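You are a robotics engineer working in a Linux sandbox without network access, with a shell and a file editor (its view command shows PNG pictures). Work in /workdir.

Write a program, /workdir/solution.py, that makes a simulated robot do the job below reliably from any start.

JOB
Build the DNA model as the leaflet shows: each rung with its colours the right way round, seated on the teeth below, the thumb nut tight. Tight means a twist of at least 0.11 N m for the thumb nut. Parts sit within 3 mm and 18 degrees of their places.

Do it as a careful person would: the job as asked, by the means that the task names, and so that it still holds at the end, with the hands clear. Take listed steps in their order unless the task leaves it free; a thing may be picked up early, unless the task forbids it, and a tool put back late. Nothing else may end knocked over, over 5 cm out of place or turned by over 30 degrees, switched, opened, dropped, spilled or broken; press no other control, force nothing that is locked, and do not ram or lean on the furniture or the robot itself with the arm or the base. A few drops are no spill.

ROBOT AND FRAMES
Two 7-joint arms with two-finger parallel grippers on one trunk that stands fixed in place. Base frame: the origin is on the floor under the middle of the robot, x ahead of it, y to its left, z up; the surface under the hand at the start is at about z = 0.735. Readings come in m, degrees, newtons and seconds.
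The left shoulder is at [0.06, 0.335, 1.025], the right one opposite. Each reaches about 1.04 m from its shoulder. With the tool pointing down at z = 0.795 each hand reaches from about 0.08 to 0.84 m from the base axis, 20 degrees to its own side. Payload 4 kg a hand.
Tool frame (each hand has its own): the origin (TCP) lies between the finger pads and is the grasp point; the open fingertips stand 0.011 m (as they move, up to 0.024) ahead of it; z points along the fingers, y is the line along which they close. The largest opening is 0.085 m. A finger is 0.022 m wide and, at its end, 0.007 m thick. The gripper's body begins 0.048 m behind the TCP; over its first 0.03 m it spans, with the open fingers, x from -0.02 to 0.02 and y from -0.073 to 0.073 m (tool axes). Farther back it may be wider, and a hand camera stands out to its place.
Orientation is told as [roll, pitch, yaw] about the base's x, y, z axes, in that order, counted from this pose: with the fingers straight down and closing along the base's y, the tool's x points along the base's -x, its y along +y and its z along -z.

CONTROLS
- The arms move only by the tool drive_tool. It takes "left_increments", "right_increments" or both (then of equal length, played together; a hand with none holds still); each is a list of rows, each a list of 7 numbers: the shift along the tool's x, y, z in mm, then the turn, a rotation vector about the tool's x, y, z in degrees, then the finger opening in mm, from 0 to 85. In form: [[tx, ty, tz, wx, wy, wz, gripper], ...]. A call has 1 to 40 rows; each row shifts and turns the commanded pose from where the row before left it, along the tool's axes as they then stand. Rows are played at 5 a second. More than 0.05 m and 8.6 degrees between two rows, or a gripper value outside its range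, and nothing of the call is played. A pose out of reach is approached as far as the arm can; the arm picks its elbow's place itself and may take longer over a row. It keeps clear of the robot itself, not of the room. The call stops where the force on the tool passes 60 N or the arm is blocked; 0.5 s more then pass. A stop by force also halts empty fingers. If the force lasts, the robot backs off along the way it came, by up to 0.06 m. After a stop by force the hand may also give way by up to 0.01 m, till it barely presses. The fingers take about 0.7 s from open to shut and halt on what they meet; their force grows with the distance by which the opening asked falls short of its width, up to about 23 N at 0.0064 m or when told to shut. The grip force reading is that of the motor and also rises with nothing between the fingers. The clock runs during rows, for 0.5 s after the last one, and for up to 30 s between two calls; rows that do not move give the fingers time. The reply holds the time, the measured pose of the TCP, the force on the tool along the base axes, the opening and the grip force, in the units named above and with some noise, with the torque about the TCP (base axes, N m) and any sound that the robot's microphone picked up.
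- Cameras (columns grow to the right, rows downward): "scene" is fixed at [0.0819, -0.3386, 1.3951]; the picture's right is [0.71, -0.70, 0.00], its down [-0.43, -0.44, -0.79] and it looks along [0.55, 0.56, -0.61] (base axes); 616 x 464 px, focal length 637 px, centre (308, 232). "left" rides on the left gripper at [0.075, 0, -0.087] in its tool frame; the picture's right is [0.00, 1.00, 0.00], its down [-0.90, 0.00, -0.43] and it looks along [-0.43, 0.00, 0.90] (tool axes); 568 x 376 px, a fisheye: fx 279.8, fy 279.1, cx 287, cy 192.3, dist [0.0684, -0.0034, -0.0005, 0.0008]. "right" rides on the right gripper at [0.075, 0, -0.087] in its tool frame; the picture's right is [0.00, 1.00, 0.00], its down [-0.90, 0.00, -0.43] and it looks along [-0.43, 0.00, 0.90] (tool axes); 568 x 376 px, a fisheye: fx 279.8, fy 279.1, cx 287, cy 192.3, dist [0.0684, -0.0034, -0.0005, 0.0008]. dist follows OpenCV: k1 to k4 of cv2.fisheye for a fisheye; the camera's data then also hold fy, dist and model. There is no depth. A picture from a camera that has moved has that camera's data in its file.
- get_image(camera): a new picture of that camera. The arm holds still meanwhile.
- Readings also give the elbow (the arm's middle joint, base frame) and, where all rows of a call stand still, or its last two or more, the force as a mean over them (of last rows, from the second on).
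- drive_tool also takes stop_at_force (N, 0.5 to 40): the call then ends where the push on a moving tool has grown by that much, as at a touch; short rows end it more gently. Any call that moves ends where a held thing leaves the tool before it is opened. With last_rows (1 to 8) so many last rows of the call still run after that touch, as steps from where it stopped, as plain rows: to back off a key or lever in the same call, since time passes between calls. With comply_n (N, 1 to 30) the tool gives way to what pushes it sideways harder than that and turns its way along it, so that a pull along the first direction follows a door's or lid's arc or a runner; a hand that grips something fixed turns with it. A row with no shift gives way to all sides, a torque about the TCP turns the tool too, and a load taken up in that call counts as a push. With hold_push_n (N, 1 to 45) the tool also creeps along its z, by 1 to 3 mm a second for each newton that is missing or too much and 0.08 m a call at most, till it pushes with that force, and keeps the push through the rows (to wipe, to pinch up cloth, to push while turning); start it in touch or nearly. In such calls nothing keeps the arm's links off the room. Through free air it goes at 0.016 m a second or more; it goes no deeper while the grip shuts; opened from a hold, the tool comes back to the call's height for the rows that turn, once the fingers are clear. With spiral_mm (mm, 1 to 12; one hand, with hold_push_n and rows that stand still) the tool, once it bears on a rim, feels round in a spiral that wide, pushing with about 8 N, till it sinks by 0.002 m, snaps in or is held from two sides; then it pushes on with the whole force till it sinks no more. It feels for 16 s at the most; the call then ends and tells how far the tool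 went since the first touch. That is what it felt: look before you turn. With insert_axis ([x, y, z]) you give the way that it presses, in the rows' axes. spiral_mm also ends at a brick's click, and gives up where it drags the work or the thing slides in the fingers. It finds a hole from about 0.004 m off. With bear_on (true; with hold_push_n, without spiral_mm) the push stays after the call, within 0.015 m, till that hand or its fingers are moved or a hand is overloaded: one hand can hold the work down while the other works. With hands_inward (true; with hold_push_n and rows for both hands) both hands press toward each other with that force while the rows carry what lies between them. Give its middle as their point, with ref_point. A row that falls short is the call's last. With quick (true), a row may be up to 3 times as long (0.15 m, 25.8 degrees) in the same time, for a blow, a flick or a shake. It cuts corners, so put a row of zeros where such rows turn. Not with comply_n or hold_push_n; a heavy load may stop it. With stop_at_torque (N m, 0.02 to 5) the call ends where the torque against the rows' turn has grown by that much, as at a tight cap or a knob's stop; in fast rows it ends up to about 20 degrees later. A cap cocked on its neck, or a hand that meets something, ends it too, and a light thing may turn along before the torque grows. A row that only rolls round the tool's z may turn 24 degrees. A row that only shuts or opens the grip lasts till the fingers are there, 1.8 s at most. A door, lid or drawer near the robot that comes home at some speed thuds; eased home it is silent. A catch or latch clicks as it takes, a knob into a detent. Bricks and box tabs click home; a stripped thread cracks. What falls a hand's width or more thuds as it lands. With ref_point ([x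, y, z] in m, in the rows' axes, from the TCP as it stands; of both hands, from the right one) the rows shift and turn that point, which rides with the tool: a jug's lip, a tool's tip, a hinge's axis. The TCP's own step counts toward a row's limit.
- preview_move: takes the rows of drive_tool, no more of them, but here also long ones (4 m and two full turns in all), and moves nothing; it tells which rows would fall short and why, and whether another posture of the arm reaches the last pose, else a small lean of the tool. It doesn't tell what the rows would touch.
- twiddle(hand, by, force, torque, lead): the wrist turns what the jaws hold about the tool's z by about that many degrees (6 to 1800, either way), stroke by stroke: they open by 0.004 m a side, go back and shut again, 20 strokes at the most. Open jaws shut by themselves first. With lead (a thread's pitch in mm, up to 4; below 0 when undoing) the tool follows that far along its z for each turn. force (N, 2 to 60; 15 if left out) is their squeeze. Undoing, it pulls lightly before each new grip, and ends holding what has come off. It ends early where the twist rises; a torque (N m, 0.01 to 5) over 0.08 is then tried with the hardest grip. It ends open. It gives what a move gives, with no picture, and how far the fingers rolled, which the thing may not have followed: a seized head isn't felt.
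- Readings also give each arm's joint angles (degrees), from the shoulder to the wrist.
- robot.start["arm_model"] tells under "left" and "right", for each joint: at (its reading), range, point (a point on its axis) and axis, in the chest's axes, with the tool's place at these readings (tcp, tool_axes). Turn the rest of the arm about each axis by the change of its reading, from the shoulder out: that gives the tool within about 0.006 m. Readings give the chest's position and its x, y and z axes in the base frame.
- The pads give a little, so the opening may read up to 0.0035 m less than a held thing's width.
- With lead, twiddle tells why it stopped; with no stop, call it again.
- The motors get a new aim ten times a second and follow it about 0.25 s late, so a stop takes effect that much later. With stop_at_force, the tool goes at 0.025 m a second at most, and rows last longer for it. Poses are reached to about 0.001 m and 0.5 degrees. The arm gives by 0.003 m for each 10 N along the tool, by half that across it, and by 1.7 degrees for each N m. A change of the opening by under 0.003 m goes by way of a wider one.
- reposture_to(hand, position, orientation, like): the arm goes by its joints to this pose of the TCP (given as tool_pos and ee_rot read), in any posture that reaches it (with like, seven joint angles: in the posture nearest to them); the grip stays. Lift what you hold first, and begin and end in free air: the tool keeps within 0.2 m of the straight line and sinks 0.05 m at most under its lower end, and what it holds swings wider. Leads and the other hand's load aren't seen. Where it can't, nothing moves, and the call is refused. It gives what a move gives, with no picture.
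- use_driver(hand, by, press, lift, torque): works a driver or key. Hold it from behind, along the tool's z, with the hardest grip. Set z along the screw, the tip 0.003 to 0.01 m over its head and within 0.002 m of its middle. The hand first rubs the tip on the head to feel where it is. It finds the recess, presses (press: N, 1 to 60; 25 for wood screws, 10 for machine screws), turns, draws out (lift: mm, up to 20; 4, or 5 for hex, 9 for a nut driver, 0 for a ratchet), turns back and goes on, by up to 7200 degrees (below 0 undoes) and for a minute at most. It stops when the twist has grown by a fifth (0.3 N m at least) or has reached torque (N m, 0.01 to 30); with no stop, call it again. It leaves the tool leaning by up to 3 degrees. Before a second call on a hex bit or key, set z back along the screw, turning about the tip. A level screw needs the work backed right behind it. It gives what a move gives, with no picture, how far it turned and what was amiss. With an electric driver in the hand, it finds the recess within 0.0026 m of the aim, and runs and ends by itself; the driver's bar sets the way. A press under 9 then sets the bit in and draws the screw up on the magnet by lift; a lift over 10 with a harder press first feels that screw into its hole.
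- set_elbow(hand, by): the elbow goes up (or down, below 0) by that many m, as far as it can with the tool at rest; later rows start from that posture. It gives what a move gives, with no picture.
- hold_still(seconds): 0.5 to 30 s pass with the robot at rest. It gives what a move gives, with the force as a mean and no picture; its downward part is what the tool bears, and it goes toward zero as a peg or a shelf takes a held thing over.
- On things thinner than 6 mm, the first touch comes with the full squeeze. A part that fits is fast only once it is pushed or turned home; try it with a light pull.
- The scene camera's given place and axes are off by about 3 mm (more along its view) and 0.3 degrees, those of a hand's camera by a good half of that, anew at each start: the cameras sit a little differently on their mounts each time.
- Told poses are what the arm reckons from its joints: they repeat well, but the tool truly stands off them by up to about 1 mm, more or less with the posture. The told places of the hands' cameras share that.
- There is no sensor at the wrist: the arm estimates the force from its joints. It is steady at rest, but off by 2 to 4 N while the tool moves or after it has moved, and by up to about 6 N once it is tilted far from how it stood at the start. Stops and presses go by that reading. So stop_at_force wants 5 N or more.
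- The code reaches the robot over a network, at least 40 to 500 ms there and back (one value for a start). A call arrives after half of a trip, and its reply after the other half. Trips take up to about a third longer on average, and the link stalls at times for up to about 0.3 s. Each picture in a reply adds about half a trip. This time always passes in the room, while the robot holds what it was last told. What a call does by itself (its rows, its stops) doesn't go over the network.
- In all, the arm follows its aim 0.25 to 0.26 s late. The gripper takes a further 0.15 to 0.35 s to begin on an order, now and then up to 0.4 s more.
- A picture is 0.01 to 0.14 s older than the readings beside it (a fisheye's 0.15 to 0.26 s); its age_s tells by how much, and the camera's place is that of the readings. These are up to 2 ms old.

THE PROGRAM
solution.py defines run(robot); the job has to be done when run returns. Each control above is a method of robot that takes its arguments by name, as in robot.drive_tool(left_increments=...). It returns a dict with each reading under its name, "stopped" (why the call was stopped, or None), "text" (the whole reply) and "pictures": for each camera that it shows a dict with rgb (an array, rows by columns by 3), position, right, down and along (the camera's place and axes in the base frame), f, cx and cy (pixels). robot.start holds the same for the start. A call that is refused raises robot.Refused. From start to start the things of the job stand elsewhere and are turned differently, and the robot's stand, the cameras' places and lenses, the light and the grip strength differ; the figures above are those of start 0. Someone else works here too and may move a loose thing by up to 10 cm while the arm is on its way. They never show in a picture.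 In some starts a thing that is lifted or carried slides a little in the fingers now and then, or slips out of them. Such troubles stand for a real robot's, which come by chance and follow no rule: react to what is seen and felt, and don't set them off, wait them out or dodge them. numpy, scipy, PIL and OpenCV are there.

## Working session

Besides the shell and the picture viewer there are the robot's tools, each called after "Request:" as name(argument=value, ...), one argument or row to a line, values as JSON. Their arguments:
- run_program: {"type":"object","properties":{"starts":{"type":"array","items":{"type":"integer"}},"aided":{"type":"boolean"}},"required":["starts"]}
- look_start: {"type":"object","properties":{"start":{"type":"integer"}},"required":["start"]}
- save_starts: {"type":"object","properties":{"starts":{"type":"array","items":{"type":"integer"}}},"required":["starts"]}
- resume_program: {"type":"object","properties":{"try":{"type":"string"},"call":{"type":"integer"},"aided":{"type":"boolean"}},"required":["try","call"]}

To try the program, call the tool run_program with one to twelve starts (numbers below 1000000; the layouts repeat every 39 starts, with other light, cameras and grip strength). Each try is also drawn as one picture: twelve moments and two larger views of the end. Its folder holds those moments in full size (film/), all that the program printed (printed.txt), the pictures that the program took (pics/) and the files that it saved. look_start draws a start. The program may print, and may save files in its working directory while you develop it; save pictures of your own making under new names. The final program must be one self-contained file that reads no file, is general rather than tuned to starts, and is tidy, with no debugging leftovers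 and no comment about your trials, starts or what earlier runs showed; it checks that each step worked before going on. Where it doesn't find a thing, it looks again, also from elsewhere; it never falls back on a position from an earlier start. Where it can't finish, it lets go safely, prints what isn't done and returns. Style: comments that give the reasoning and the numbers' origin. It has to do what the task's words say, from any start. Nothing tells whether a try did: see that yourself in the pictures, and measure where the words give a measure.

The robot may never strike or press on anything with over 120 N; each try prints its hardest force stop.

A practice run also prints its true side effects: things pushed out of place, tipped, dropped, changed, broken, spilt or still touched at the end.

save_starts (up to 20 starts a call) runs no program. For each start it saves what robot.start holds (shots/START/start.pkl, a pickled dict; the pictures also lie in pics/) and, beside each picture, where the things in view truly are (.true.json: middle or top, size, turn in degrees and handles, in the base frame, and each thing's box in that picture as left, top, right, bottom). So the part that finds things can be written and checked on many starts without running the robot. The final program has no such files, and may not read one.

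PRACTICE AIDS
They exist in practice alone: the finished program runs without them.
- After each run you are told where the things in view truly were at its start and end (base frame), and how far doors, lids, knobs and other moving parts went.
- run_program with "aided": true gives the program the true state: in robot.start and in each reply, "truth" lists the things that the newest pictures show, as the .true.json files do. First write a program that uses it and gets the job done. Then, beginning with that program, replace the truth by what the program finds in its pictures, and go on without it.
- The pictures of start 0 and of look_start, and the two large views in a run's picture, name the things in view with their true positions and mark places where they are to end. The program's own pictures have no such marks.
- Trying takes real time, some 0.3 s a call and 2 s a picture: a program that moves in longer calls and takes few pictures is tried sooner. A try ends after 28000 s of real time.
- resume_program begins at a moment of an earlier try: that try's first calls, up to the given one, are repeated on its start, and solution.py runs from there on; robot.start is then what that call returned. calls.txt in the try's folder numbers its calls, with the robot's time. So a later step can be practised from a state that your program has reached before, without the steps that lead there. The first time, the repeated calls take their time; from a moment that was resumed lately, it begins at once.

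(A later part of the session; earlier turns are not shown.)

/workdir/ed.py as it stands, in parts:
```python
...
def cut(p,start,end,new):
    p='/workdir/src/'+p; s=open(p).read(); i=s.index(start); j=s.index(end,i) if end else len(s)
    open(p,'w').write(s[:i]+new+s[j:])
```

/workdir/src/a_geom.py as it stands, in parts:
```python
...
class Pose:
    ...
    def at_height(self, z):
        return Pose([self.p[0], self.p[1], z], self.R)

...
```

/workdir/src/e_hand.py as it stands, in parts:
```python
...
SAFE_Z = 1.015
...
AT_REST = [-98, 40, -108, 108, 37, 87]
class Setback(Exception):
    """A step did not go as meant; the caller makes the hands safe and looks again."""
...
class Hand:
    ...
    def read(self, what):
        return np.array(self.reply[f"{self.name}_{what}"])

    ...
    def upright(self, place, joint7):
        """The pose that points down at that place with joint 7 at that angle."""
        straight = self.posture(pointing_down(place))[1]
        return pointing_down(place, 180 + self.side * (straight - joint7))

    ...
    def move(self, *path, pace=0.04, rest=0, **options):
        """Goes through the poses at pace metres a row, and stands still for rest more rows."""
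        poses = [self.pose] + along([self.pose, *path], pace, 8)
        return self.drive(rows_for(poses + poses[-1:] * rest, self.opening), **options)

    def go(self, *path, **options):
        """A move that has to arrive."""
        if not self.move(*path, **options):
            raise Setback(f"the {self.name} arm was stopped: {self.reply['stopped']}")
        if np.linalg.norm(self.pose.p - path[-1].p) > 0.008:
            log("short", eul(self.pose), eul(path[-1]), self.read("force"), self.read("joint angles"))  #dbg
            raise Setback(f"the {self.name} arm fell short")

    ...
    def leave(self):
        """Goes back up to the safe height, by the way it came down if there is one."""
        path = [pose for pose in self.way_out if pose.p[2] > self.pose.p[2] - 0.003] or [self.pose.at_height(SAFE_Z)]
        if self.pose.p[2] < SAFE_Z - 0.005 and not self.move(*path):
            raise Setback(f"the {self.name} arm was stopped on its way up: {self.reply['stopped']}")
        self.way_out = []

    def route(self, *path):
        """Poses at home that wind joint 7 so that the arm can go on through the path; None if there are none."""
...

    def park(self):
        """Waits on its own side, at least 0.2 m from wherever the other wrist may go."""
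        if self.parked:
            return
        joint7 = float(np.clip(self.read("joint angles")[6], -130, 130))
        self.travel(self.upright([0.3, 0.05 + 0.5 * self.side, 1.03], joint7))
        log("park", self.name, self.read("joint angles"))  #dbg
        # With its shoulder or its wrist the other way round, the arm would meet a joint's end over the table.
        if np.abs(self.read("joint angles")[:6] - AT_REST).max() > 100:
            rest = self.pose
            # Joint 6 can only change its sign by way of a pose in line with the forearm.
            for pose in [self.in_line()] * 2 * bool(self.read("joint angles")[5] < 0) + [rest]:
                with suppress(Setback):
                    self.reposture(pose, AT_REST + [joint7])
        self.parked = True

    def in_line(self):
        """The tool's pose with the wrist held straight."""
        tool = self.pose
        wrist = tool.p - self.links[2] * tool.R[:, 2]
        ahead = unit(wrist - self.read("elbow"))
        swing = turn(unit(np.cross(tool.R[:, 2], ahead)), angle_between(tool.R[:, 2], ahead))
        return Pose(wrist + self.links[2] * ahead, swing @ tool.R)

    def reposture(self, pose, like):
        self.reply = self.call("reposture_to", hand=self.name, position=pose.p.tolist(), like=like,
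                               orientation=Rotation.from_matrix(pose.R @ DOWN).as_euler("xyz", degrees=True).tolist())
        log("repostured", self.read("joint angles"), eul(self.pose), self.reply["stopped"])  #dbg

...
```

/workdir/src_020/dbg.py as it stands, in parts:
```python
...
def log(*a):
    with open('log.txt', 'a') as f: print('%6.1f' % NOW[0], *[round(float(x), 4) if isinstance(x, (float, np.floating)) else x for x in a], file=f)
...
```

```bash
cd /workdir && cat src/g_job.py
```

```text
# ---------------------------------------------------------------- the job

# The bore takes the rod from 1.3 mm off. The aim is least sure along the bar, so that is tried first.
POKES = 0.0017 * np.array([(0, 0, 0), (1, 0, 0), (-1, 0, 0), (0, 0.9, 0), (0, -0.9, 0), (2, 0, 0), (-2, 0, 0)])


# Stations (x, distance from the table's middle line, lean) from which every spot is seen at least
# twice, and the heights at which rungs are sought: on table and boards, then also on the clothes.
SURVEYS = ((((0.4, 0.1, 0), (0.34, 0.36, 0), (0.58, 0.27, 10)), (0.753,)),
           (((0.3, 0.15, 0), (0.52, 0.05, 15), (0.56, 0.45, 20)), (0.753, 0.778)))


class Job:
    """Works in rounds. Each begins with a fresh look at the table, so nothing rests on where things once were."""

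    def __init__(self, robot):
        self.hands = [Hand(robot, "left"), Hand(robot, "right")]
        self.hub_model = HubModel()
        self.built = 0
        self.scene = None
        self.threaded = self.tight = False
        self.stand_shift = np.zeros(3)
        self.tried = []
        self.load = None
        self.on_rod = False

    # ------------------------------------------------------------ looking

    def survey(self):
        """Each hand looks over its half of the table. If parts are missing, it looks from more places."""
        for hand in self.hands:
            if not hand.calibrated:
                hand.calibrate()
        views = []
        for stations, heights in SURVEYS:
            for hand in self.hands:
                self.other(hand).park()
                for i, (x, y, lean) in enumerate(stations):
                    pose = pointing_down([x, 0.12 + y * hand.side, 1.03], 180, lean)
                    (hand.go if i else hand.travel)(pose, rest=2)
                    views.append(hand.look())
            scene = Scene(views, self.built, heights)
            log("survey", COUNT[0], scene.stand and eul(scene.stand), scene.stand and "".join(t.name[0] for t in scene.things))  #dbg
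            if scene.stand is not None and len(scene.things) + self.on_rod > NUT_STEP - self.built:
                break
        if scene.stand is None:
            raise Setback("the stand is not to be seen")
        self.scene = scene
        # A part that slips bounces, so it is carried well away from the table's edges and the stand.
        for hand in self.hands:
            hand.home = np.array([scene.front + 0.2, scene.stand.p[1] + 0.25 * hand.side, 1.03])

    def other(self, hand):
        return self.hands[1 - self.hands.index(hand)]

    def examine(self, way):
        """Looks closely at the thing that the way leads to, and returns it as it really lies."""
        thing, views = way.thing, way.hand.look_twice(way.path[1])
        for view in views:
            view.hide(placed(model_parts(self.built)[0 if thing.name == "nut" else 2:], self.scene.stand))
        thing, found = self.measure(views, thing)
        if found < 0.5:
            # It has been moved, or the survey misjudged it: search the two pictures for it.
            x, y, _ = way.thing.pose.p
            plan = Plan(views, (x - 0.17, x + 0.17), (y - 0.17, y + 0.17))
            near = find_nut(plan) if thing.name == "nut" else find_rungs(plan, (0.753, 0.778))
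            known = [other.pose.p for other in self.scene.things if other is not way.thing] + [self.scene.stand.p]
            for other in near:
                if other.name == thing.name and min(np.linalg.norm((other.pose.p - p)[:2]) for p in known) > 0.015:
                    thing, found = self.measure(views, other)
                    break
        log("examine", COUNT[0], thing.name, eul(thing.pose), thing.roll, round(found, 2), ((thing.pose.p - way.thing.pose.p) * 1000).round(1), true_near(thing.pose.p))  #dbg
        if found < 0.5:
            raise Setback("a part is no longer where it was")
        return self.scene.resting(thing)

    def measure(self, views, thing):
        if thing.name == "nut":
            return fit_nut(views, thing.pose.p)
        thing = thing._replace(pose=fit(views, thing.parts, thing.pose, (0.004, 0.004, 0.004, 0, 6, 4))[0])
        thing = thing._replace(roll=self.hub_model.roll(views, thing))
        pose, found = fit(views, thing.parts, thing.pose, (0.002, 0.002, 0.002, 0, 3, 2), reaches=(4, 3, 2, 2))
        return thing._replace(pose=pose), found

    def in_hand(self, views):
        """The load as it sits in the tool's frame."""
        thing, grip = self.load.thing, self.load.grip
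        # The pads centre and square a rung across its bar; the nut's axes may lie any way round.
        freedom = (0.0015, 0.0015, 0.001, 4, 4, 0) if thing.name == "nut" else (0.002, 0.0005, 0.001, 0.5, 4, 4)
        pose, found = fit([view.riding() for view in views], thing.parts, grip.inverse(), freedom)
        log("in hand", COUNT[0], eul(grip @ pose), round(found, 2), true_near((views[-1].tool @ pose).p))  #dbg
        return pose, found

    # ------------------------------------------------------------ taking and setting down

    def choose(self, things, takers, seen_from=None, bonus=0.0):
        """The best way to one of these things: with the grip for fitting if it can be had, else to move it."""
        def ways(thing, hand, grips):
            obstacles = self.scene.obstacles(but=thing)
            for grip, drawback in grips:
                way = way_to(hand, thing, grip, obstacles)
                if way.merit > 0:
                    tool = way.path[-1]
                    repeats = sum(np.linalg.norm(tool.p - old.p) < 0.005 and np.abs(tool.R - old.R).max() < 0.1
                                  for old in self.tried)
                    at_hand = seen_from is not None and hand is seen_from.hand and alike(way.path[1], seen_from.path[1])
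                    yield way._replace(merit=way.merit + bonus * at_hand - 0.3 * repeats - drawback)

        options = [(way.merit, way, True) for thing in things if thing.upright
                   for hand, grip in takers for way in ways(thing, hand, [(grip, 0)])]
        # Moving a thing first costs a round, so it counts 0.5 less; weak grips are for when no other is left.
        for grips, enough in ((moving_grips, 0.15), (tight_grips, -0.7)):
            if not any(merit > enough for merit, _, _ in options):
                options += [(way.merit - 0.5, way, False) for thing in things
                            for hand in self.hands for way in ways(thing, hand, grips(thing))]
        if not options:
            raise OutOfReach("no hand can get at the next part")
        return max(options, key=lambda option: option[0])[1:]

    def take(self, things, takers):
        """Picks up one of the things; tells whether the grip is the one for fitting it."""
        way, direct = self.choose(things, takers)
        # Each close look may call for another grip; the longer that goes on, the more one at hand is favoured.
        for bonus in (0.05, 0.3, 0.8):
            log("way", way.hand.name, "direct" if direct else "FERRY", round(way.merit, 2), eul(way.thing.pose), eul(way.grip))  #dbg
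            hand = way.hand
            self.tried.append(way.path[-1])
            self.approach(hand, way.path, opening_for(way.thing))
            thing = self.examine(way)
            self.tried.pop()
            self.scene.things = [thing if other is way.thing else other for other in self.scene.things]
            seen_from = way
            way, direct = self.choose([thing], takers, seen_from, bonus)
            if way.hand is hand and alike(way.path[1], seen_from.path[1]):
                break
        else:
            raise Setback("the part looks different from every side")
        self.tried.append(way.path[-1])
        log("grip", direct, eul(way.grip))  #dbg
        self.close_on(hand, way.path)
        self.load = way
        self.scene.things = [other for other in self.scene.things if other is not thing]
        return direct

    def approach(self, hand, path, opening):
        """Parks the other hand, and takes this one along the path as far as the pose to look from."""
        self.other(hand).park()
        hand.opening = opening
        hand.travel(*path[:2], then=path[2:])

    def close_on(self, hand, path):
        entry, hover, above, tool = path
        hand.way_out = [above, hover, entry]
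        hand.go(hover, above, pace=0.02)
        hand.go(tool.shifted(0.006 * UP), pace=0.005, stop_at_force=14)
        hand.go(tool, pace=0.003)
        hand.grasp()

    def lift(self):
        hand = self.load.hand
        above, hover, _ = hand.way_out
        hand.go(above, pace=0.006)
        hand.go(hover)
        hand.check_grip()

    def carry(self, *path, then=()):
        """Takes the load by way of home to a path; low, so that it cannot fall far, if nothing tall is in the way."""
        hand = self.load.hand
        via = hand.route(*path, *then)
        if via:
            low = [hand.pose.at_height(max(hand.pose.p[2], LOW_Z))] + [pose.at_height(LOW_Z) for pose in via]
            # To a place on the table it stays low to the end; else it rises at home.
            low, rest = (low + [path[0].at_height(LOW_Z)], path[1:]) if path[-1].p[2] < LOW_Z else (low, (via[-1], *path))
            if clear_low(self.scene, [hand.pose] + low, self.load.grip) and hand.can([*low, *rest, *then]):
                log("carry low")  #dbg
                hand.way_out = []
                hand.go(*low, *rest)
                hand.way_out = list(path[::-1])
                return
        log("carry high")  #dbg
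        hand.travel(*path, then=then)

    def hand_over(self, takers):
        """Passes a part that is on its side or back to the other hand, which can then set it down upright."""
        giver, taker = self.load.hand, self.other(self.load.hand)
        left, right = self.hands
        self.carry(giver.home_pose())
        for grip, paths in meetings(self.scene, self.load, taker)[:12]:
            if all(hand.route(*path) for hand, path in paths.items()):
                break
        else:
            raise Setback("the hands cannot meet")
        upright = self.load.thing._replace(roll=0)
        way = way_to_free_table(self.scene, taker, upright, grip, takers)
        log("meet", eul(grip), [(h.name, eul(p[1])) for h, p in paths.items()])  #dbg
        if way.path is None:
            raise Setback("the table has no room for the part")
        taker.opening = opening_for(upright)
        # They meet near the right hand's home, so that hand comes first and, whatever happens, leaves last.
        try:
            for hand in (right, left):
                hand.travel(paths[hand][0], then=paths[hand][1:])
            giver.go(paths[giver][1], pace=0.02)
            giver.check_grip()
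            taker.go(paths[taker][1], pace=0.005, stop_at_force=14)
            log("met", [h.read("joint angles") for h in self.hands], taker.reply["left_force"], taker.reply["right_force"]); taker.look()  #dbg
            taker.grasp()
            self.load = way
            giver.set_fingers(opening_for(upright))
            for hand in (giver, taker):
                hand.go(paths[hand][0], pace=0.02)
        finally:
            left.travel(left.home_pose())
        giver.park()

    def set_down(self, takers):
        """Sets the load on free table or, where there is none, back where it came from."""
        _, hand, thing, grip, path = self.load
        entry, hover, above, tool = way_to_free_table(self.scene, hand, thing, grip, takers).path or path
        log("set down", eul(tool @ grip.inverse()), eul(tool))  #dbg
        self.carry(entry, hover, above, then=[tool])
        hand.go(tool.shifted(0.008 * UP), pace=0.006)
        hand.move(tool, pace=0.002, stop_at_force=14)
        log("down", eul(tool.inverse() @ hand.pose), hand.read("force"))  #dbg
        self.load = None
        hand.set_fingers(opening_for(thing))
        hand.go(hand.pose @ Pose(-0.025 * UP), pace=0.006)

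    # ------------------------------------------------------------ at the rod

    def sight(self):
        """Over the rod: where the load has to go, and how it sits in the hand."""
        _, hand, thing, grip, _ = self.load
        _, over = over_rod(hand, goal_for(self.scene.stand, self.built) @ grip)
        views = hand.look_twice(over, apart=0.08)
        held, found = self.in_hand(views)
        slid = grip @ held
        hand.check_grip()
        if found < 0.4 or np.linalg.norm(slid.p) > 0.004 or slid.tilt > 8:
            raise Setback("the part has slid in the fingers")
        for view in views:
            view.hide(placed(thing.parts, view.tool @ held))
        return goal_for(self.find_rod(views), self.built), held

    def find_rod(self, views):
        """The stand's pose, with its place taken from the top of the rod, where it matters."""
        parts = model_parts(self.built)
        stand, found = fit(views, parts, self.scene.stand, (0.004, 0.004, 0.001, 0.3, 0.3, 3))
        top = [part for part in parts if part.corners[:, 2].max() > ROD_H - 0.04]
        rod, clear = fit(views, top, stand, (0.001, 0.001, 0.001, 0, 0, 0), reaches=(3, 2, 2))
        log("rod", COUNT[0], eul(stand), round(found, 2), (rod.apply(ROD_H * UP) * 1000).round(1), round(clear, 2))  #dbg
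        if found < 0.4:
            raise Setback("the stand is no longer where it was")
        turned = abs(wrap(stand.heading - self.scene.stand.heading)) > 6
        self.scene.stand = level(rod.apply(ROD_H * UP) - ROD_H * UP, (stand if turned else self.scene.stand).heading)
        return self.scene.stand

    def come_down_to(self, hand, tool):
        """The arm sticks by up to 0.7 mm when it reverses, so the aim is trimmed in steps that all go down."""
        for height in (0.007, 0.003, 0):
            hand.go(tool.shifted(height * UP), pace=0.01)

    def find_hole(self):
        """Brings the load's bore over the rod's end and 4 to 6 mm down it; returns the tool's pose at the seat."""
        _, hand, thing, grip, _ = self.load
        seated = goal_for(self.scene.stand, self.built) @ grip
        entry, top = over_rod(hand, seated)[0], seated.at_height(SAFE_Z - 0.022)
        self.carry(entry, then=[top, seated])
        hand.way_out = [top, entry]
        under, depth = (NUT_H / 2, 0.007) if thing.name == "nut" else (HUB_UNDER, 0.008)
        for _ in range(2):
            goal, held = self.sight()
            for poke in POKES:
                seated = goal.shifted(level((0, 0, 0), hand.pose.heading).apply(poke)) @ held.inverse()
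                self.come_down_to(hand, seated.shifted((self.scene.stand.p[2] + ROD_H + under + 0.002 - goal.p[2]) * UP))
                start = hand.pose
                # Landing on the rod's end instead, the arm gives 3 mm for each 10 N and presses with under 20 N.
                self.on_rod = True
                hand.move(start.shifted(-depth * UP), pace=0.002, rest=1)
                log("poke", poke * 1000, ((hand.pose.p - start.p) * 1000).round(1), hand.read("force"))  #dbg
< truncated lines 283-294 >
...          # The hub can catch where the rod's metal stud ends. It is then lifted and led down a little to one side.
            aside = turn(UP, 135 * catches) @ X * 0.0008 * bool(catches)
            pose = seated.shifted(aside).at_height(max(seated.p[2] + 0.007, hand.pose.p[2] - 0.06))
            if not hand.move(pose, pace=0.005, stop_at_force=12) or hand.pose.p[2] > pose.p[2] + 0.003:
                catches += 1
                log("catch", eul(hand.pose), hand.read("force"))  #dbg
                hand.check_grip()
                if catches > 8:
                    raise Setback("the rung does not slide down the rod")
                hand.move(hand.pose.shifted(0.004 * UP))
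        hand.go(seated.shifted(-0.0005 * UP), pace=0.002, rest=1)
        log("seated", ((hand.pose.p - seated.p) * 1000).round(1), hand.read("force"))  #dbg
        self.load = None
        hand.set_fingers(0.04)
        entry, hover, above, _ = path_at_rod(hand, seated)
        hand.way_out = [above, hover, entry]
        hand.go(above, hover, pace=0.015)

    def check_seat(self, takers, hand=None):
        """Looks at the newest rung. If it rides on the teeth or is turned, takes it again and reseats it."""
        for _ in range(6):
            goal = Thing(name_for(self.built), goal_for(self.scene.stand, self.built))
            rung = self.top_rung(hand.look_twice(hand.pose), goal) if hand else None
            if rung is None:
                rung = self.search_rod(*takers[0], goal)
            off = goal_for(self.scene.stand, self.built).inverse() @ rung.pose
            log("check", COUNT[0], eul(off), true_near(rung.pose.p))  #dbg
            # A rung that rides on the teeth stands 3.6 mm high.
            if off.p[2] < 0.0014 and abs(off.heading) < 9:
                self.built += 1
                self.on_rod = False
                return
            hand = self.reseat(rung, goal)
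        raise Setback("the rung does not seat")

    def search_rod(self, hand, grip, goal):
        """Looks for a rung on the rod, from the top down: it may hang where the stud ends."""
        for height in (ROD_TOP - STUD_H + HUB_UNDER, goal.pose.p[2]):
            place = goal._replace(pose=goal.pose.at_height(height))
            self.approach(hand, path_at_rod(hand, place.pose @ grip)[:2], 0.04)
            rung = self.top_rung(hand.look_twice(hand.pose), place)
            if rung:
                return rung
        self.on_rod = False
        raise Setback("the rung is not on the rod")

    def top_rung(self, views, goal):
        """The rung over the finished ones, at whatever heading it has; None if there is none."""
        below = placed(model_parts(self.built), self.scene.stand, colour=None)
        parts = [part._replace(layer=self.built) for part in goal.parts]
        fits = []
        for angle in (0, *range(15, 360, 15)):
            fits.append(fit(views, parts, goal.pose @ level((0, 0, 0), angle), (0.002, 0.002, 0.003, 0.5, 1, 8), below))
            if fits[0][1] > 0.7:
                break
        pose, found = max(fits, key=lambda pair: pair[1])
        log("top", round(found, 2), len(fits))  #dbg
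        if found < 0.5 or pose.p[2] < goal.pose.p[2] - PITCH / 2:
            return None
        for view in views:
            view.hide(placed(parts, pose))
        self.find_rod(views)
        return goal._replace(pose=pose)

    def reseat(self, rung, goal):
        """Lifts the newest rung off the teeth, turns it towards its heading as far as a hand can, and lowers it."""
        # A longer swing could take the wrist through its lock.
        swing = np.clip(wrap(goal.pose.heading - rung.pose.heading), -65, 65)
        for share in (1, 0.5, 0.25):
            end = level(goal.pose.p, rung.pose.heading + share * swing)
            sweep = [rung.pose] + between(rung.pose, end, 1, 15)
            ease, hand, grip = max(((hand.ease([pose @ grip for pose in sweep]), hand, grip)
                                    for hand in self.hands for grip in RUNG_GRIPS), key=lambda option: option[0])
            if ease > 0:
                break
        path = path_at_rod(hand, rung.pose @ grip)
        self.approach(hand, path, 0.04)
        self.close_on(hand, path)
        height = max(goal.pose.p[2] + 0.009, rung.pose.p[2] + 0.003)
        hand.go(*[pose.at_height(height) @ grip for pose in sweep], pace=0.005)
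        self.lower(hand, end @ grip)
        return hand

    def move_stand(self, shift):
        """Carries the stand by the top of its rod, 5 mm above the table."""
        log("move stand", eul(self.scene.stand), shift)  #dbg
        # The pads reach 18 mm down the rod, but stay 2 mm above the teeth of the newest rung.
        depth = min(0.018, ROD_H - SEAT_H - self.built * PITCH - 0.006)
        before, options = self.scene.stand, []
        for hand, side in product(self.hands, range(0, 360, 15)):
            path = path_at_rod(hand, level(before.apply(ROD_H * UP)) @ grip_at(0, side, LEAN, depth))
            options.append((hand.ease(path + [path[-1].shifted(shift)]), hand, path))
        _, hand, path = max(options, key=lambda option: option[0])
        self.approach(hand, path, 0.047)
        stand = self.find_rod(hand.look_twice(path[1]))
        self.close_on(hand, path_at_rod(hand, path[-1].shifted(stand.p - before.p)))
        start = hand.pose
        hand.move(start.shifted(0.005 * UP), pace=0.004)
        hand.move(start.shifted(shift + 0.005 * UP), pace=0.004, stop_at_force=12)
        self.stand_shift += (hand.pose.p - start.p) * (1, 1, 0)
        hand.way_out = [hand.pose.shifted(0.055 * UP)]
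        hand.go(hand.pose.at_height(start.p[2]), pace=0.002, rest=2)
        hand.set_fingers(0.047)

    # ------------------------------------------------------------ the nut

    def set_nut(self):
        """Sets the held nut on the stud, which it slips over by 4.5 mm before the thread takes."""
        _, hand, nut, grip, _ = self.load
        self.load = self.load._replace(grip=best_side(hand, goal_for(self.scene.stand, NUT_STEP), grip))
        self.find_hole()
        self.load = None
        hand.set_fingers(opening_for(nut))
        hand.go(hand.pose.shifted(0.03 * UP), pace=0.01)

    def turn_nut_over(self, hand, grip, pose):
        """Lifts the loose nut off the stud and has the other hand set it on the table the other way up."""
        path = path_at_rod(hand, pose @ grip)
        self.close_on(hand, path)
        self.load = Way(0, hand, Thing("nut", pose, 180), NUT_GRIPS[0], path)
        self.lift()
        self.on_rod = False
        takers = self.takers()
        self.hand_over(takers)
        self.set_down(takers)

    def hold_base(self, hand):
        """Presses on the base's rim with shut fingers; the light stand would else turn with the nut."""
        entry, out, over, tool = way_to_base(self.scene, hand)
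        hand.opening = 0
        hand.travel(entry, out, then=[tool])
        hand.way_out = [over, out, entry]
        hand.go(over, pace=0.01, stop_at_force=12)
        # The arm's give turns 5 mm of travel into about 10 N.
        hand.go(tool.shifted(-0.005 * UP), pace=0.002, rest=2)
        log("hold base", eul(tool), ((hand.pose.p - tool.p) * 1000).round(1), hand.read("force"))  #dbg
        if hand.pose.p[2] < tool.p[2] - 0.003:
            raise Setback("the holding hand missed the stand's base")

    def nut_on_rod(self, hand, grip):
        """Looks at the nut on the stud; returns its pose, and how far it still is from the teeth."""
        goal = goal_for(self.scene.stand, NUT_STEP)
        views = hand.look_twice(path_at_rod(hand, goal @ grip)[1])
        pose, found = fit(views, NUT_PARTS, goal.shifted(0.004 * UP), (0.002, 0.002, 0.005, 1, 1, 0))
        if found < 0.5:
            self.on_rod = self.threaded = False
            raise Setback("the nut is not on the rod")
        for view in views:
            view.hide(placed(NUT_PARTS, pose))
        gap = pose.p[2] - goal_for(self.find_rod(views), NUT_STEP).p[2]
        log("nut", COUNT[0], eul(pose), round(found, 2), "gap", round(gap * 1000, 1), [(t["name"][:5], t["centre"], t["yaw"]) for t in TRUTH[0] or [] if t["centre"][2] > 0.92 or "stand" in t["name"]])  #dbg
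        return level(pose.p), gap

    def tighten(self):
        """Runs the nut down while the other hand holds the base, until it is seen down and felt tight."""
        self.survey()
        _, hand, grip = turner(self.hands, self.scene.stand)
        helper, path = self.other(hand), path_at_rod(hand, goal_for(self.scene.stand, NUT_STEP) @ grip)
        if not self.threaded:
            # Both its faces look alike, but the thread takes from one only: upside down, the
            # nut drops to the teeth. The right way up it stands 7 mm above them.
            self.approach(hand, path, 0.047)
            nut, gap = self.nut_on_rod(hand, grip)
            if gap < 0.003:
                return self.turn_nut_over(hand, grip, nut)
            self.threaded = True
        hand.park()
        self.hold_base(helper)
        hand.opening = 0.047
        hand.travel(*path[:2])
        nut, gap = self.nut_on_rod(hand, grip)
        joint7 = hand.read("joint angles")[6]
        for _ in range(5):
            _, hover, above, tool = path_at_rod(hand, nut @ grip)
            hand.go(hover, above)
            self.come_down_to(hand, tool)
            # The stud is M8, with 1.25 mm a turn. The wrist misjudges a twist by up
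            # to 0.1 N m, so 0.25 is asked for to be sure of the 0.11 that counts as tight.
            hand.reply = hand.call("twiddle", hand=hand.name, by=1800, lead=1.25, torque=0.25)
            NOW[0] = hand.reply["time"]; log("twiddle", hand.reply["stopped"], hand.reply["fingers rolled"], eul(hand.pose), hand.reply[helper.name + "_force"])  #dbg
            resisted = any(words in str(hand.reply["stopped"]) for words in ("torque asked for", "too hard"))
            end = hand.pose
            hand.set_fingers(0.047)
            hand.go(hand.pose.shifted(0.03 * UP), pace=0.01)
            hand.roll(hand.side * (joint7 - hand.read("joint angles")[6]))
            nut, gap = self.nut_on_rod(hand, grip)
            # Fingers that have crept off their place may have felt the top rung, not the nut.
            if resisted and gap < 0.002 and np.linalg.norm(end.p - (nut @ grip).p) < 0.0045:
                self.tight = True
                return self.withdraw()
        raise Setback("the nut does not run down tight")

    # ------------------------------------------------------------ rounds

    def takers(self):
        """The hands and grips that can fit the next part with ease, or else the one that comes nearest."""
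        options = sorted(fitters(self.hands, self.scene.stand, self.built), key=lambda option: -option[0])
        return [(hand, grip) for ease, hand, grip in options if ease >= min(0.15, options[0][0])]

    def advance(self):
        """One round: fits the next part, or does one thing that has to come before or after that."""
        if self.tight:
            self.survey()
            return self.move_stand(-self.stand_shift + 0.03 * unit(self.stand_shift))
        if self.on_rod:
            return self.tighten() if self.built == NUT_STEP else self.check_seat(self.takers())
        self.survey()
        if stand_ease(self.hands, self.scene.stand, self.built) < 0.08:
            shift = better_place(self.scene, self.hands)
            if shift.any():
                return self.move_stand(shift)
        takers = self.takers()
        things = [thing for thing in self.scene.things if thing.name == name_for(self.built)]
        if not things:
            raise Setback("the next part is not to be seen")
        try:
            direct = self.take(things, takers)
        except OutOfReach:
            # It may have fallen too near the stand, or behind it. Lying on the base, it would only ride along.
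            shift = place_away_from(self.scene, self.hands, things[0])
            on_base = np.linalg.norm((things[0].pose.p - self.scene.stand.p)[:2]) < BASE_R - HUB_R
            if on_base or not shift.any() or np.linalg.norm(self.stand_shift + shift) > 0.13:
                raise
            return self.move_stand(shift)
        self.lift()
        if not direct:
            if self.built < NUT_STEP and abs(self.load.thing.roll) > MOST_ROLL:
                self.hand_over(takers)
            self.set_down(takers)
        elif self.built == NUT_STEP:
            self.set_nut()
        else:
            hand = self.load.hand
            self.lower(hand, self.find_hole())
            self.check_seat(takers, hand)

    def make_safe(self):
        """Sets down what is held, and takes both hands away empty. On the rod, a part is safe as it is."""
        carrier = None
        if self.load and self.load.hand.holding:
            carrier = None if self.on_rod else self.load.hand
        elif self.load and np.linalg.norm((self.load.hand.pose.p - self.scene.stand.p)[:2]) < 0.06:
            # Lost over the stand, it may have fallen onto the rod; the next round looks there.
            self.on_rod = True
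        for hand in self.hands:
            if hand.holding and hand is not carrier:
                hand.set_fingers(0.047)
        if carrier:
            with suppress(Setback):
                self.other(carrier).park()
                self.set_down(self.takers())
            if carrier.holding:
                carrier.set_fingers(0.047)
        self.load = None
        self.withdraw()

    def withdraw(self):
        """The higher hand goes first: it would else be in the way of one that holds the base."""
        for hand in sorted(self.hands, key=lambda hand: -hand.pose.p[2]):
            with suppress(Setback):
                hand.park()

    @property
    def done(self):
        """The stand has to end within 5 cm of where it was."""
        return self.tight and np.linalg.norm(self.stand_shift) < 0.046

    def build(self):
        """Gives each step twelve rounds; returns what stood in the way if it had to give up."""
        rounds, trouble = 0, "the part could not be brought into a good grip"
        while not self.done and rounds < 12:
            built = self.built
            log("=== step", built, "round", rounds, "cpu", round(time.process_time()))  #dbg
            try:
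                self.advance()
            except Setback as setback:
                trouble = str(setback)
                log("SETBACK", trouble)  #dbg
                self.make_safe()
            rounds += 1
            if self.built > built:
                rounds, self.tried = 0, []
        return trouble


def run(robot):
    job = Job(robot)
    trouble = job.build()
    job.withdraw()
    if not job.tight:
        print(f"Not done: {job.built} of {NUT_STEP} rungs are on and the nut is not tight, because {trouble}.")
    elif not job.done:
        print(f"The model is built, but the stand is not back in its place, because {trouble}.")
```

```bash
cd /workdir && cat > /tmp/p.py <<'E'
from ed import *
cut('src/e_hand.py','    def park(self):','    def in_line(self):','''    def park(self):
        """Waits on its own side, at least 0.2 m from wherever the other wrist may go."""
        if self.parked:
            return
        joint7 = float(np.clip(self.read("joint angles")[6], -130, 130))
        rest = self.upright([0.3, 0.05 + 0.5 * self.side, 1.03], joint7)
        self.leave()
        via = self.route(rest)
        if via:
            self.go(*via, rest)
        else:
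            # Going by its joints, the tool may sink by 0.05 m on the way.
            self.move(self.pose.at_height(SAFE_Z + 0.07))
        log("park", self.name, bool(via), self.read("joint angles"))  #dbg
        # With its shoulder or its wrist the other way round, the arm would meet a joint's end over the table.
        if not via or np.abs(self.read("joint angles")[:6] - AT_REST).max() > 100:
            # Joint 6 can only change its sign by way of a pose in line with the forearm.
            for pose in [self.in_line()] * 2 * bool(self.read("joint angles")[5] < 0) + [rest]:
                with suppress(Setback):
                    self.reposture(pose, AT_REST + [joint7])
        if np.linalg.norm(self.pose.p - rest.p) > 0.05:
            raise Setback(f"the {self.name} arm cannot get out of the way")
        self.parked = True

''')
E
cat ed.py; PYTHONPATH=. python /tmp/p.py; sed -n 195,232p src/e_hand.py; sed -n 278,298p src/g_job.py
```

```text
def sub(p,*pairs):
    p='/workdir/src/'+p; s=open(p).read()
    for a,b in zip(pairs[::2],pairs[1::2]):
        assert a in s,(p,a)
        s=s.replace(a,b)
    open(p,'w').write(s)
def cut(p,start,end,new):
    p='/workdir/src/'+p; s=open(p).read(); i=s.index(start); j=s.index(end,i) if end else len(s)
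    open(p,'w').write(s[:i]+new+s[j:])
        """Poses at home that wind joint 7 so that the arm can go on through the path; None if there are none."""
        aim = self.posture(path[0])[1]
        for joint7 in (aim, aim - 360 * np.sign(aim)):
            # Joint 7 ends at 175 degrees, and the arm's own choice of elbow shifts it by up to 20.
            angles = np.clip([self.read("joint angles")[6], joint7], -155, 155)
            via = [self.upright(self.home, angle) for angle in np.linspace(*angles, 4)]
            if abs(joint7) < 230 and self.can([*via, *path]):
                return via
        return None

    def travel(self, *path, then=(), rest=0):
        """Goes to a path by way of home, in a posture from which it can go on through the poses in then."""
        self.leave()
        via = self.route(*path, *then)
        if via is None:
            log("no route", [eul(p) for p in (*path, *then)], self.read("joint angles"))  #dbg
            raise Setback(f"the {self.name} arm cannot reach {np.round(path[-1].p, 2)}")
        self.way_out = list(path[::-1])
        self.go(*via, *path, rest=rest)

    def park(self):
        """Waits on its own side, at least 0.2 m from wherever the other wrist may go."""
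        if self.parked:
            return
        joint7 = float(np.clip(self.read("joint angles")[6], -130, 130))
        self.travel(self.upright([0.3, 0.05 + 0.5 * self.side, 1.03], joint7))
        log("park", self.name, self.read("joint angles"))  #dbg
        # With its shoulder or its wrist the other way round, the arm would meet a joint's end over the table.
        if np.abs(self.read("joint angles")[:6] - AT_REST).max() > 100:
            rest = self.pose
            # Joint 6 can only change its sign by way of a pose in line with the forearm.
            for pose in [self.in_line()] * 2 * bool(self.read("joint angles")[5] < 0) + [rest]:
                with suppress(Setback):
                    self.reposture(pose, AT_REST + [joint7])
        self.parked = True

    def in_line(self):
        """The tool's pose with the wrist held straight."""
                start = hand.pose
                # Landing on the rod's end instead, the arm gives 3 mm for each 10 N and presses with under 20 N.
                self.on_rod = True
                hand.move(start.shifted(-depth * UP), pace=0.002, rest=1)
                log("poke", poke * 1000, ((hand.pose.p - start.p) * 1000).round(1), hand.read("force"))  #dbg
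                hand.check_grip()
                if start.p[2] - hand.pose.p[2] > depth - 0.0025:
                    return seated
                hand.go(hand.pose.shifted(0.014 * UP), pace=0.01)
                self.on_rod = False
        raise Setback("the part does not go on the rod")

    def lower(self, hand, seated):
        """Slides the held rung down the rod, trimming the line as it goes, and lets go on the seat."""
        catches = 0
        while hand.pose.p[2] > seated.p[2] + 0.01:
            # The hub can catch where the rod's metal stud ends. It is then lifted and led down a little to one side.
            aside = turn(UP, 135 * catches) @ X * 0.0008 * bool(catches)
            pose = seated.shifted(aside).at_height(max(seated.p[2] + 0.007, hand.pose.p[2] - 0.06))
            if not hand.move(pose, pace=0.005, stop_at_force=12) or hand.pose.p[2] > pose.p[2] + 0.003:
                catches += 1Traceback (most recent call last):
  File "/tmp/p.py", line 2, in <module>
    cut('src/e_hand.py','    def park(self):','    def in_line(self):','''    def park(self):
    ~~~^^^^^^^^^^^^^^^^^^^^^^^^^^^^^^^^^^^^^^^^^^^^^^^^^^^^^^^^^^^^^^^^^^^^^^^^^^^^^^^^^^^^^^
            """Waits on its own side, at least 0.2 m from wherever the other wrist may go."""
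            ^^^^^^^^^^^^^^^^^^^^^^^^^^^^^^^^^^^^^^^^^^^^^^^^^^^^^^^^^^^^^^^^^^^^^^^^^^^^^^^^^
    ...<21 lines>...
    
    
    ''')
    ^^^^
  File "/workdir/ed.py", line 8, in cut
    p='/workdir/src/'+p; s=open(p).read(); i=s.index(start); j=s.index(end,i) if end else len(s)
                           ~~~~^^^
FileNotFoundError: [Errno 2] No such file or directory: '/workdir/src/src/e_hand.py'
```

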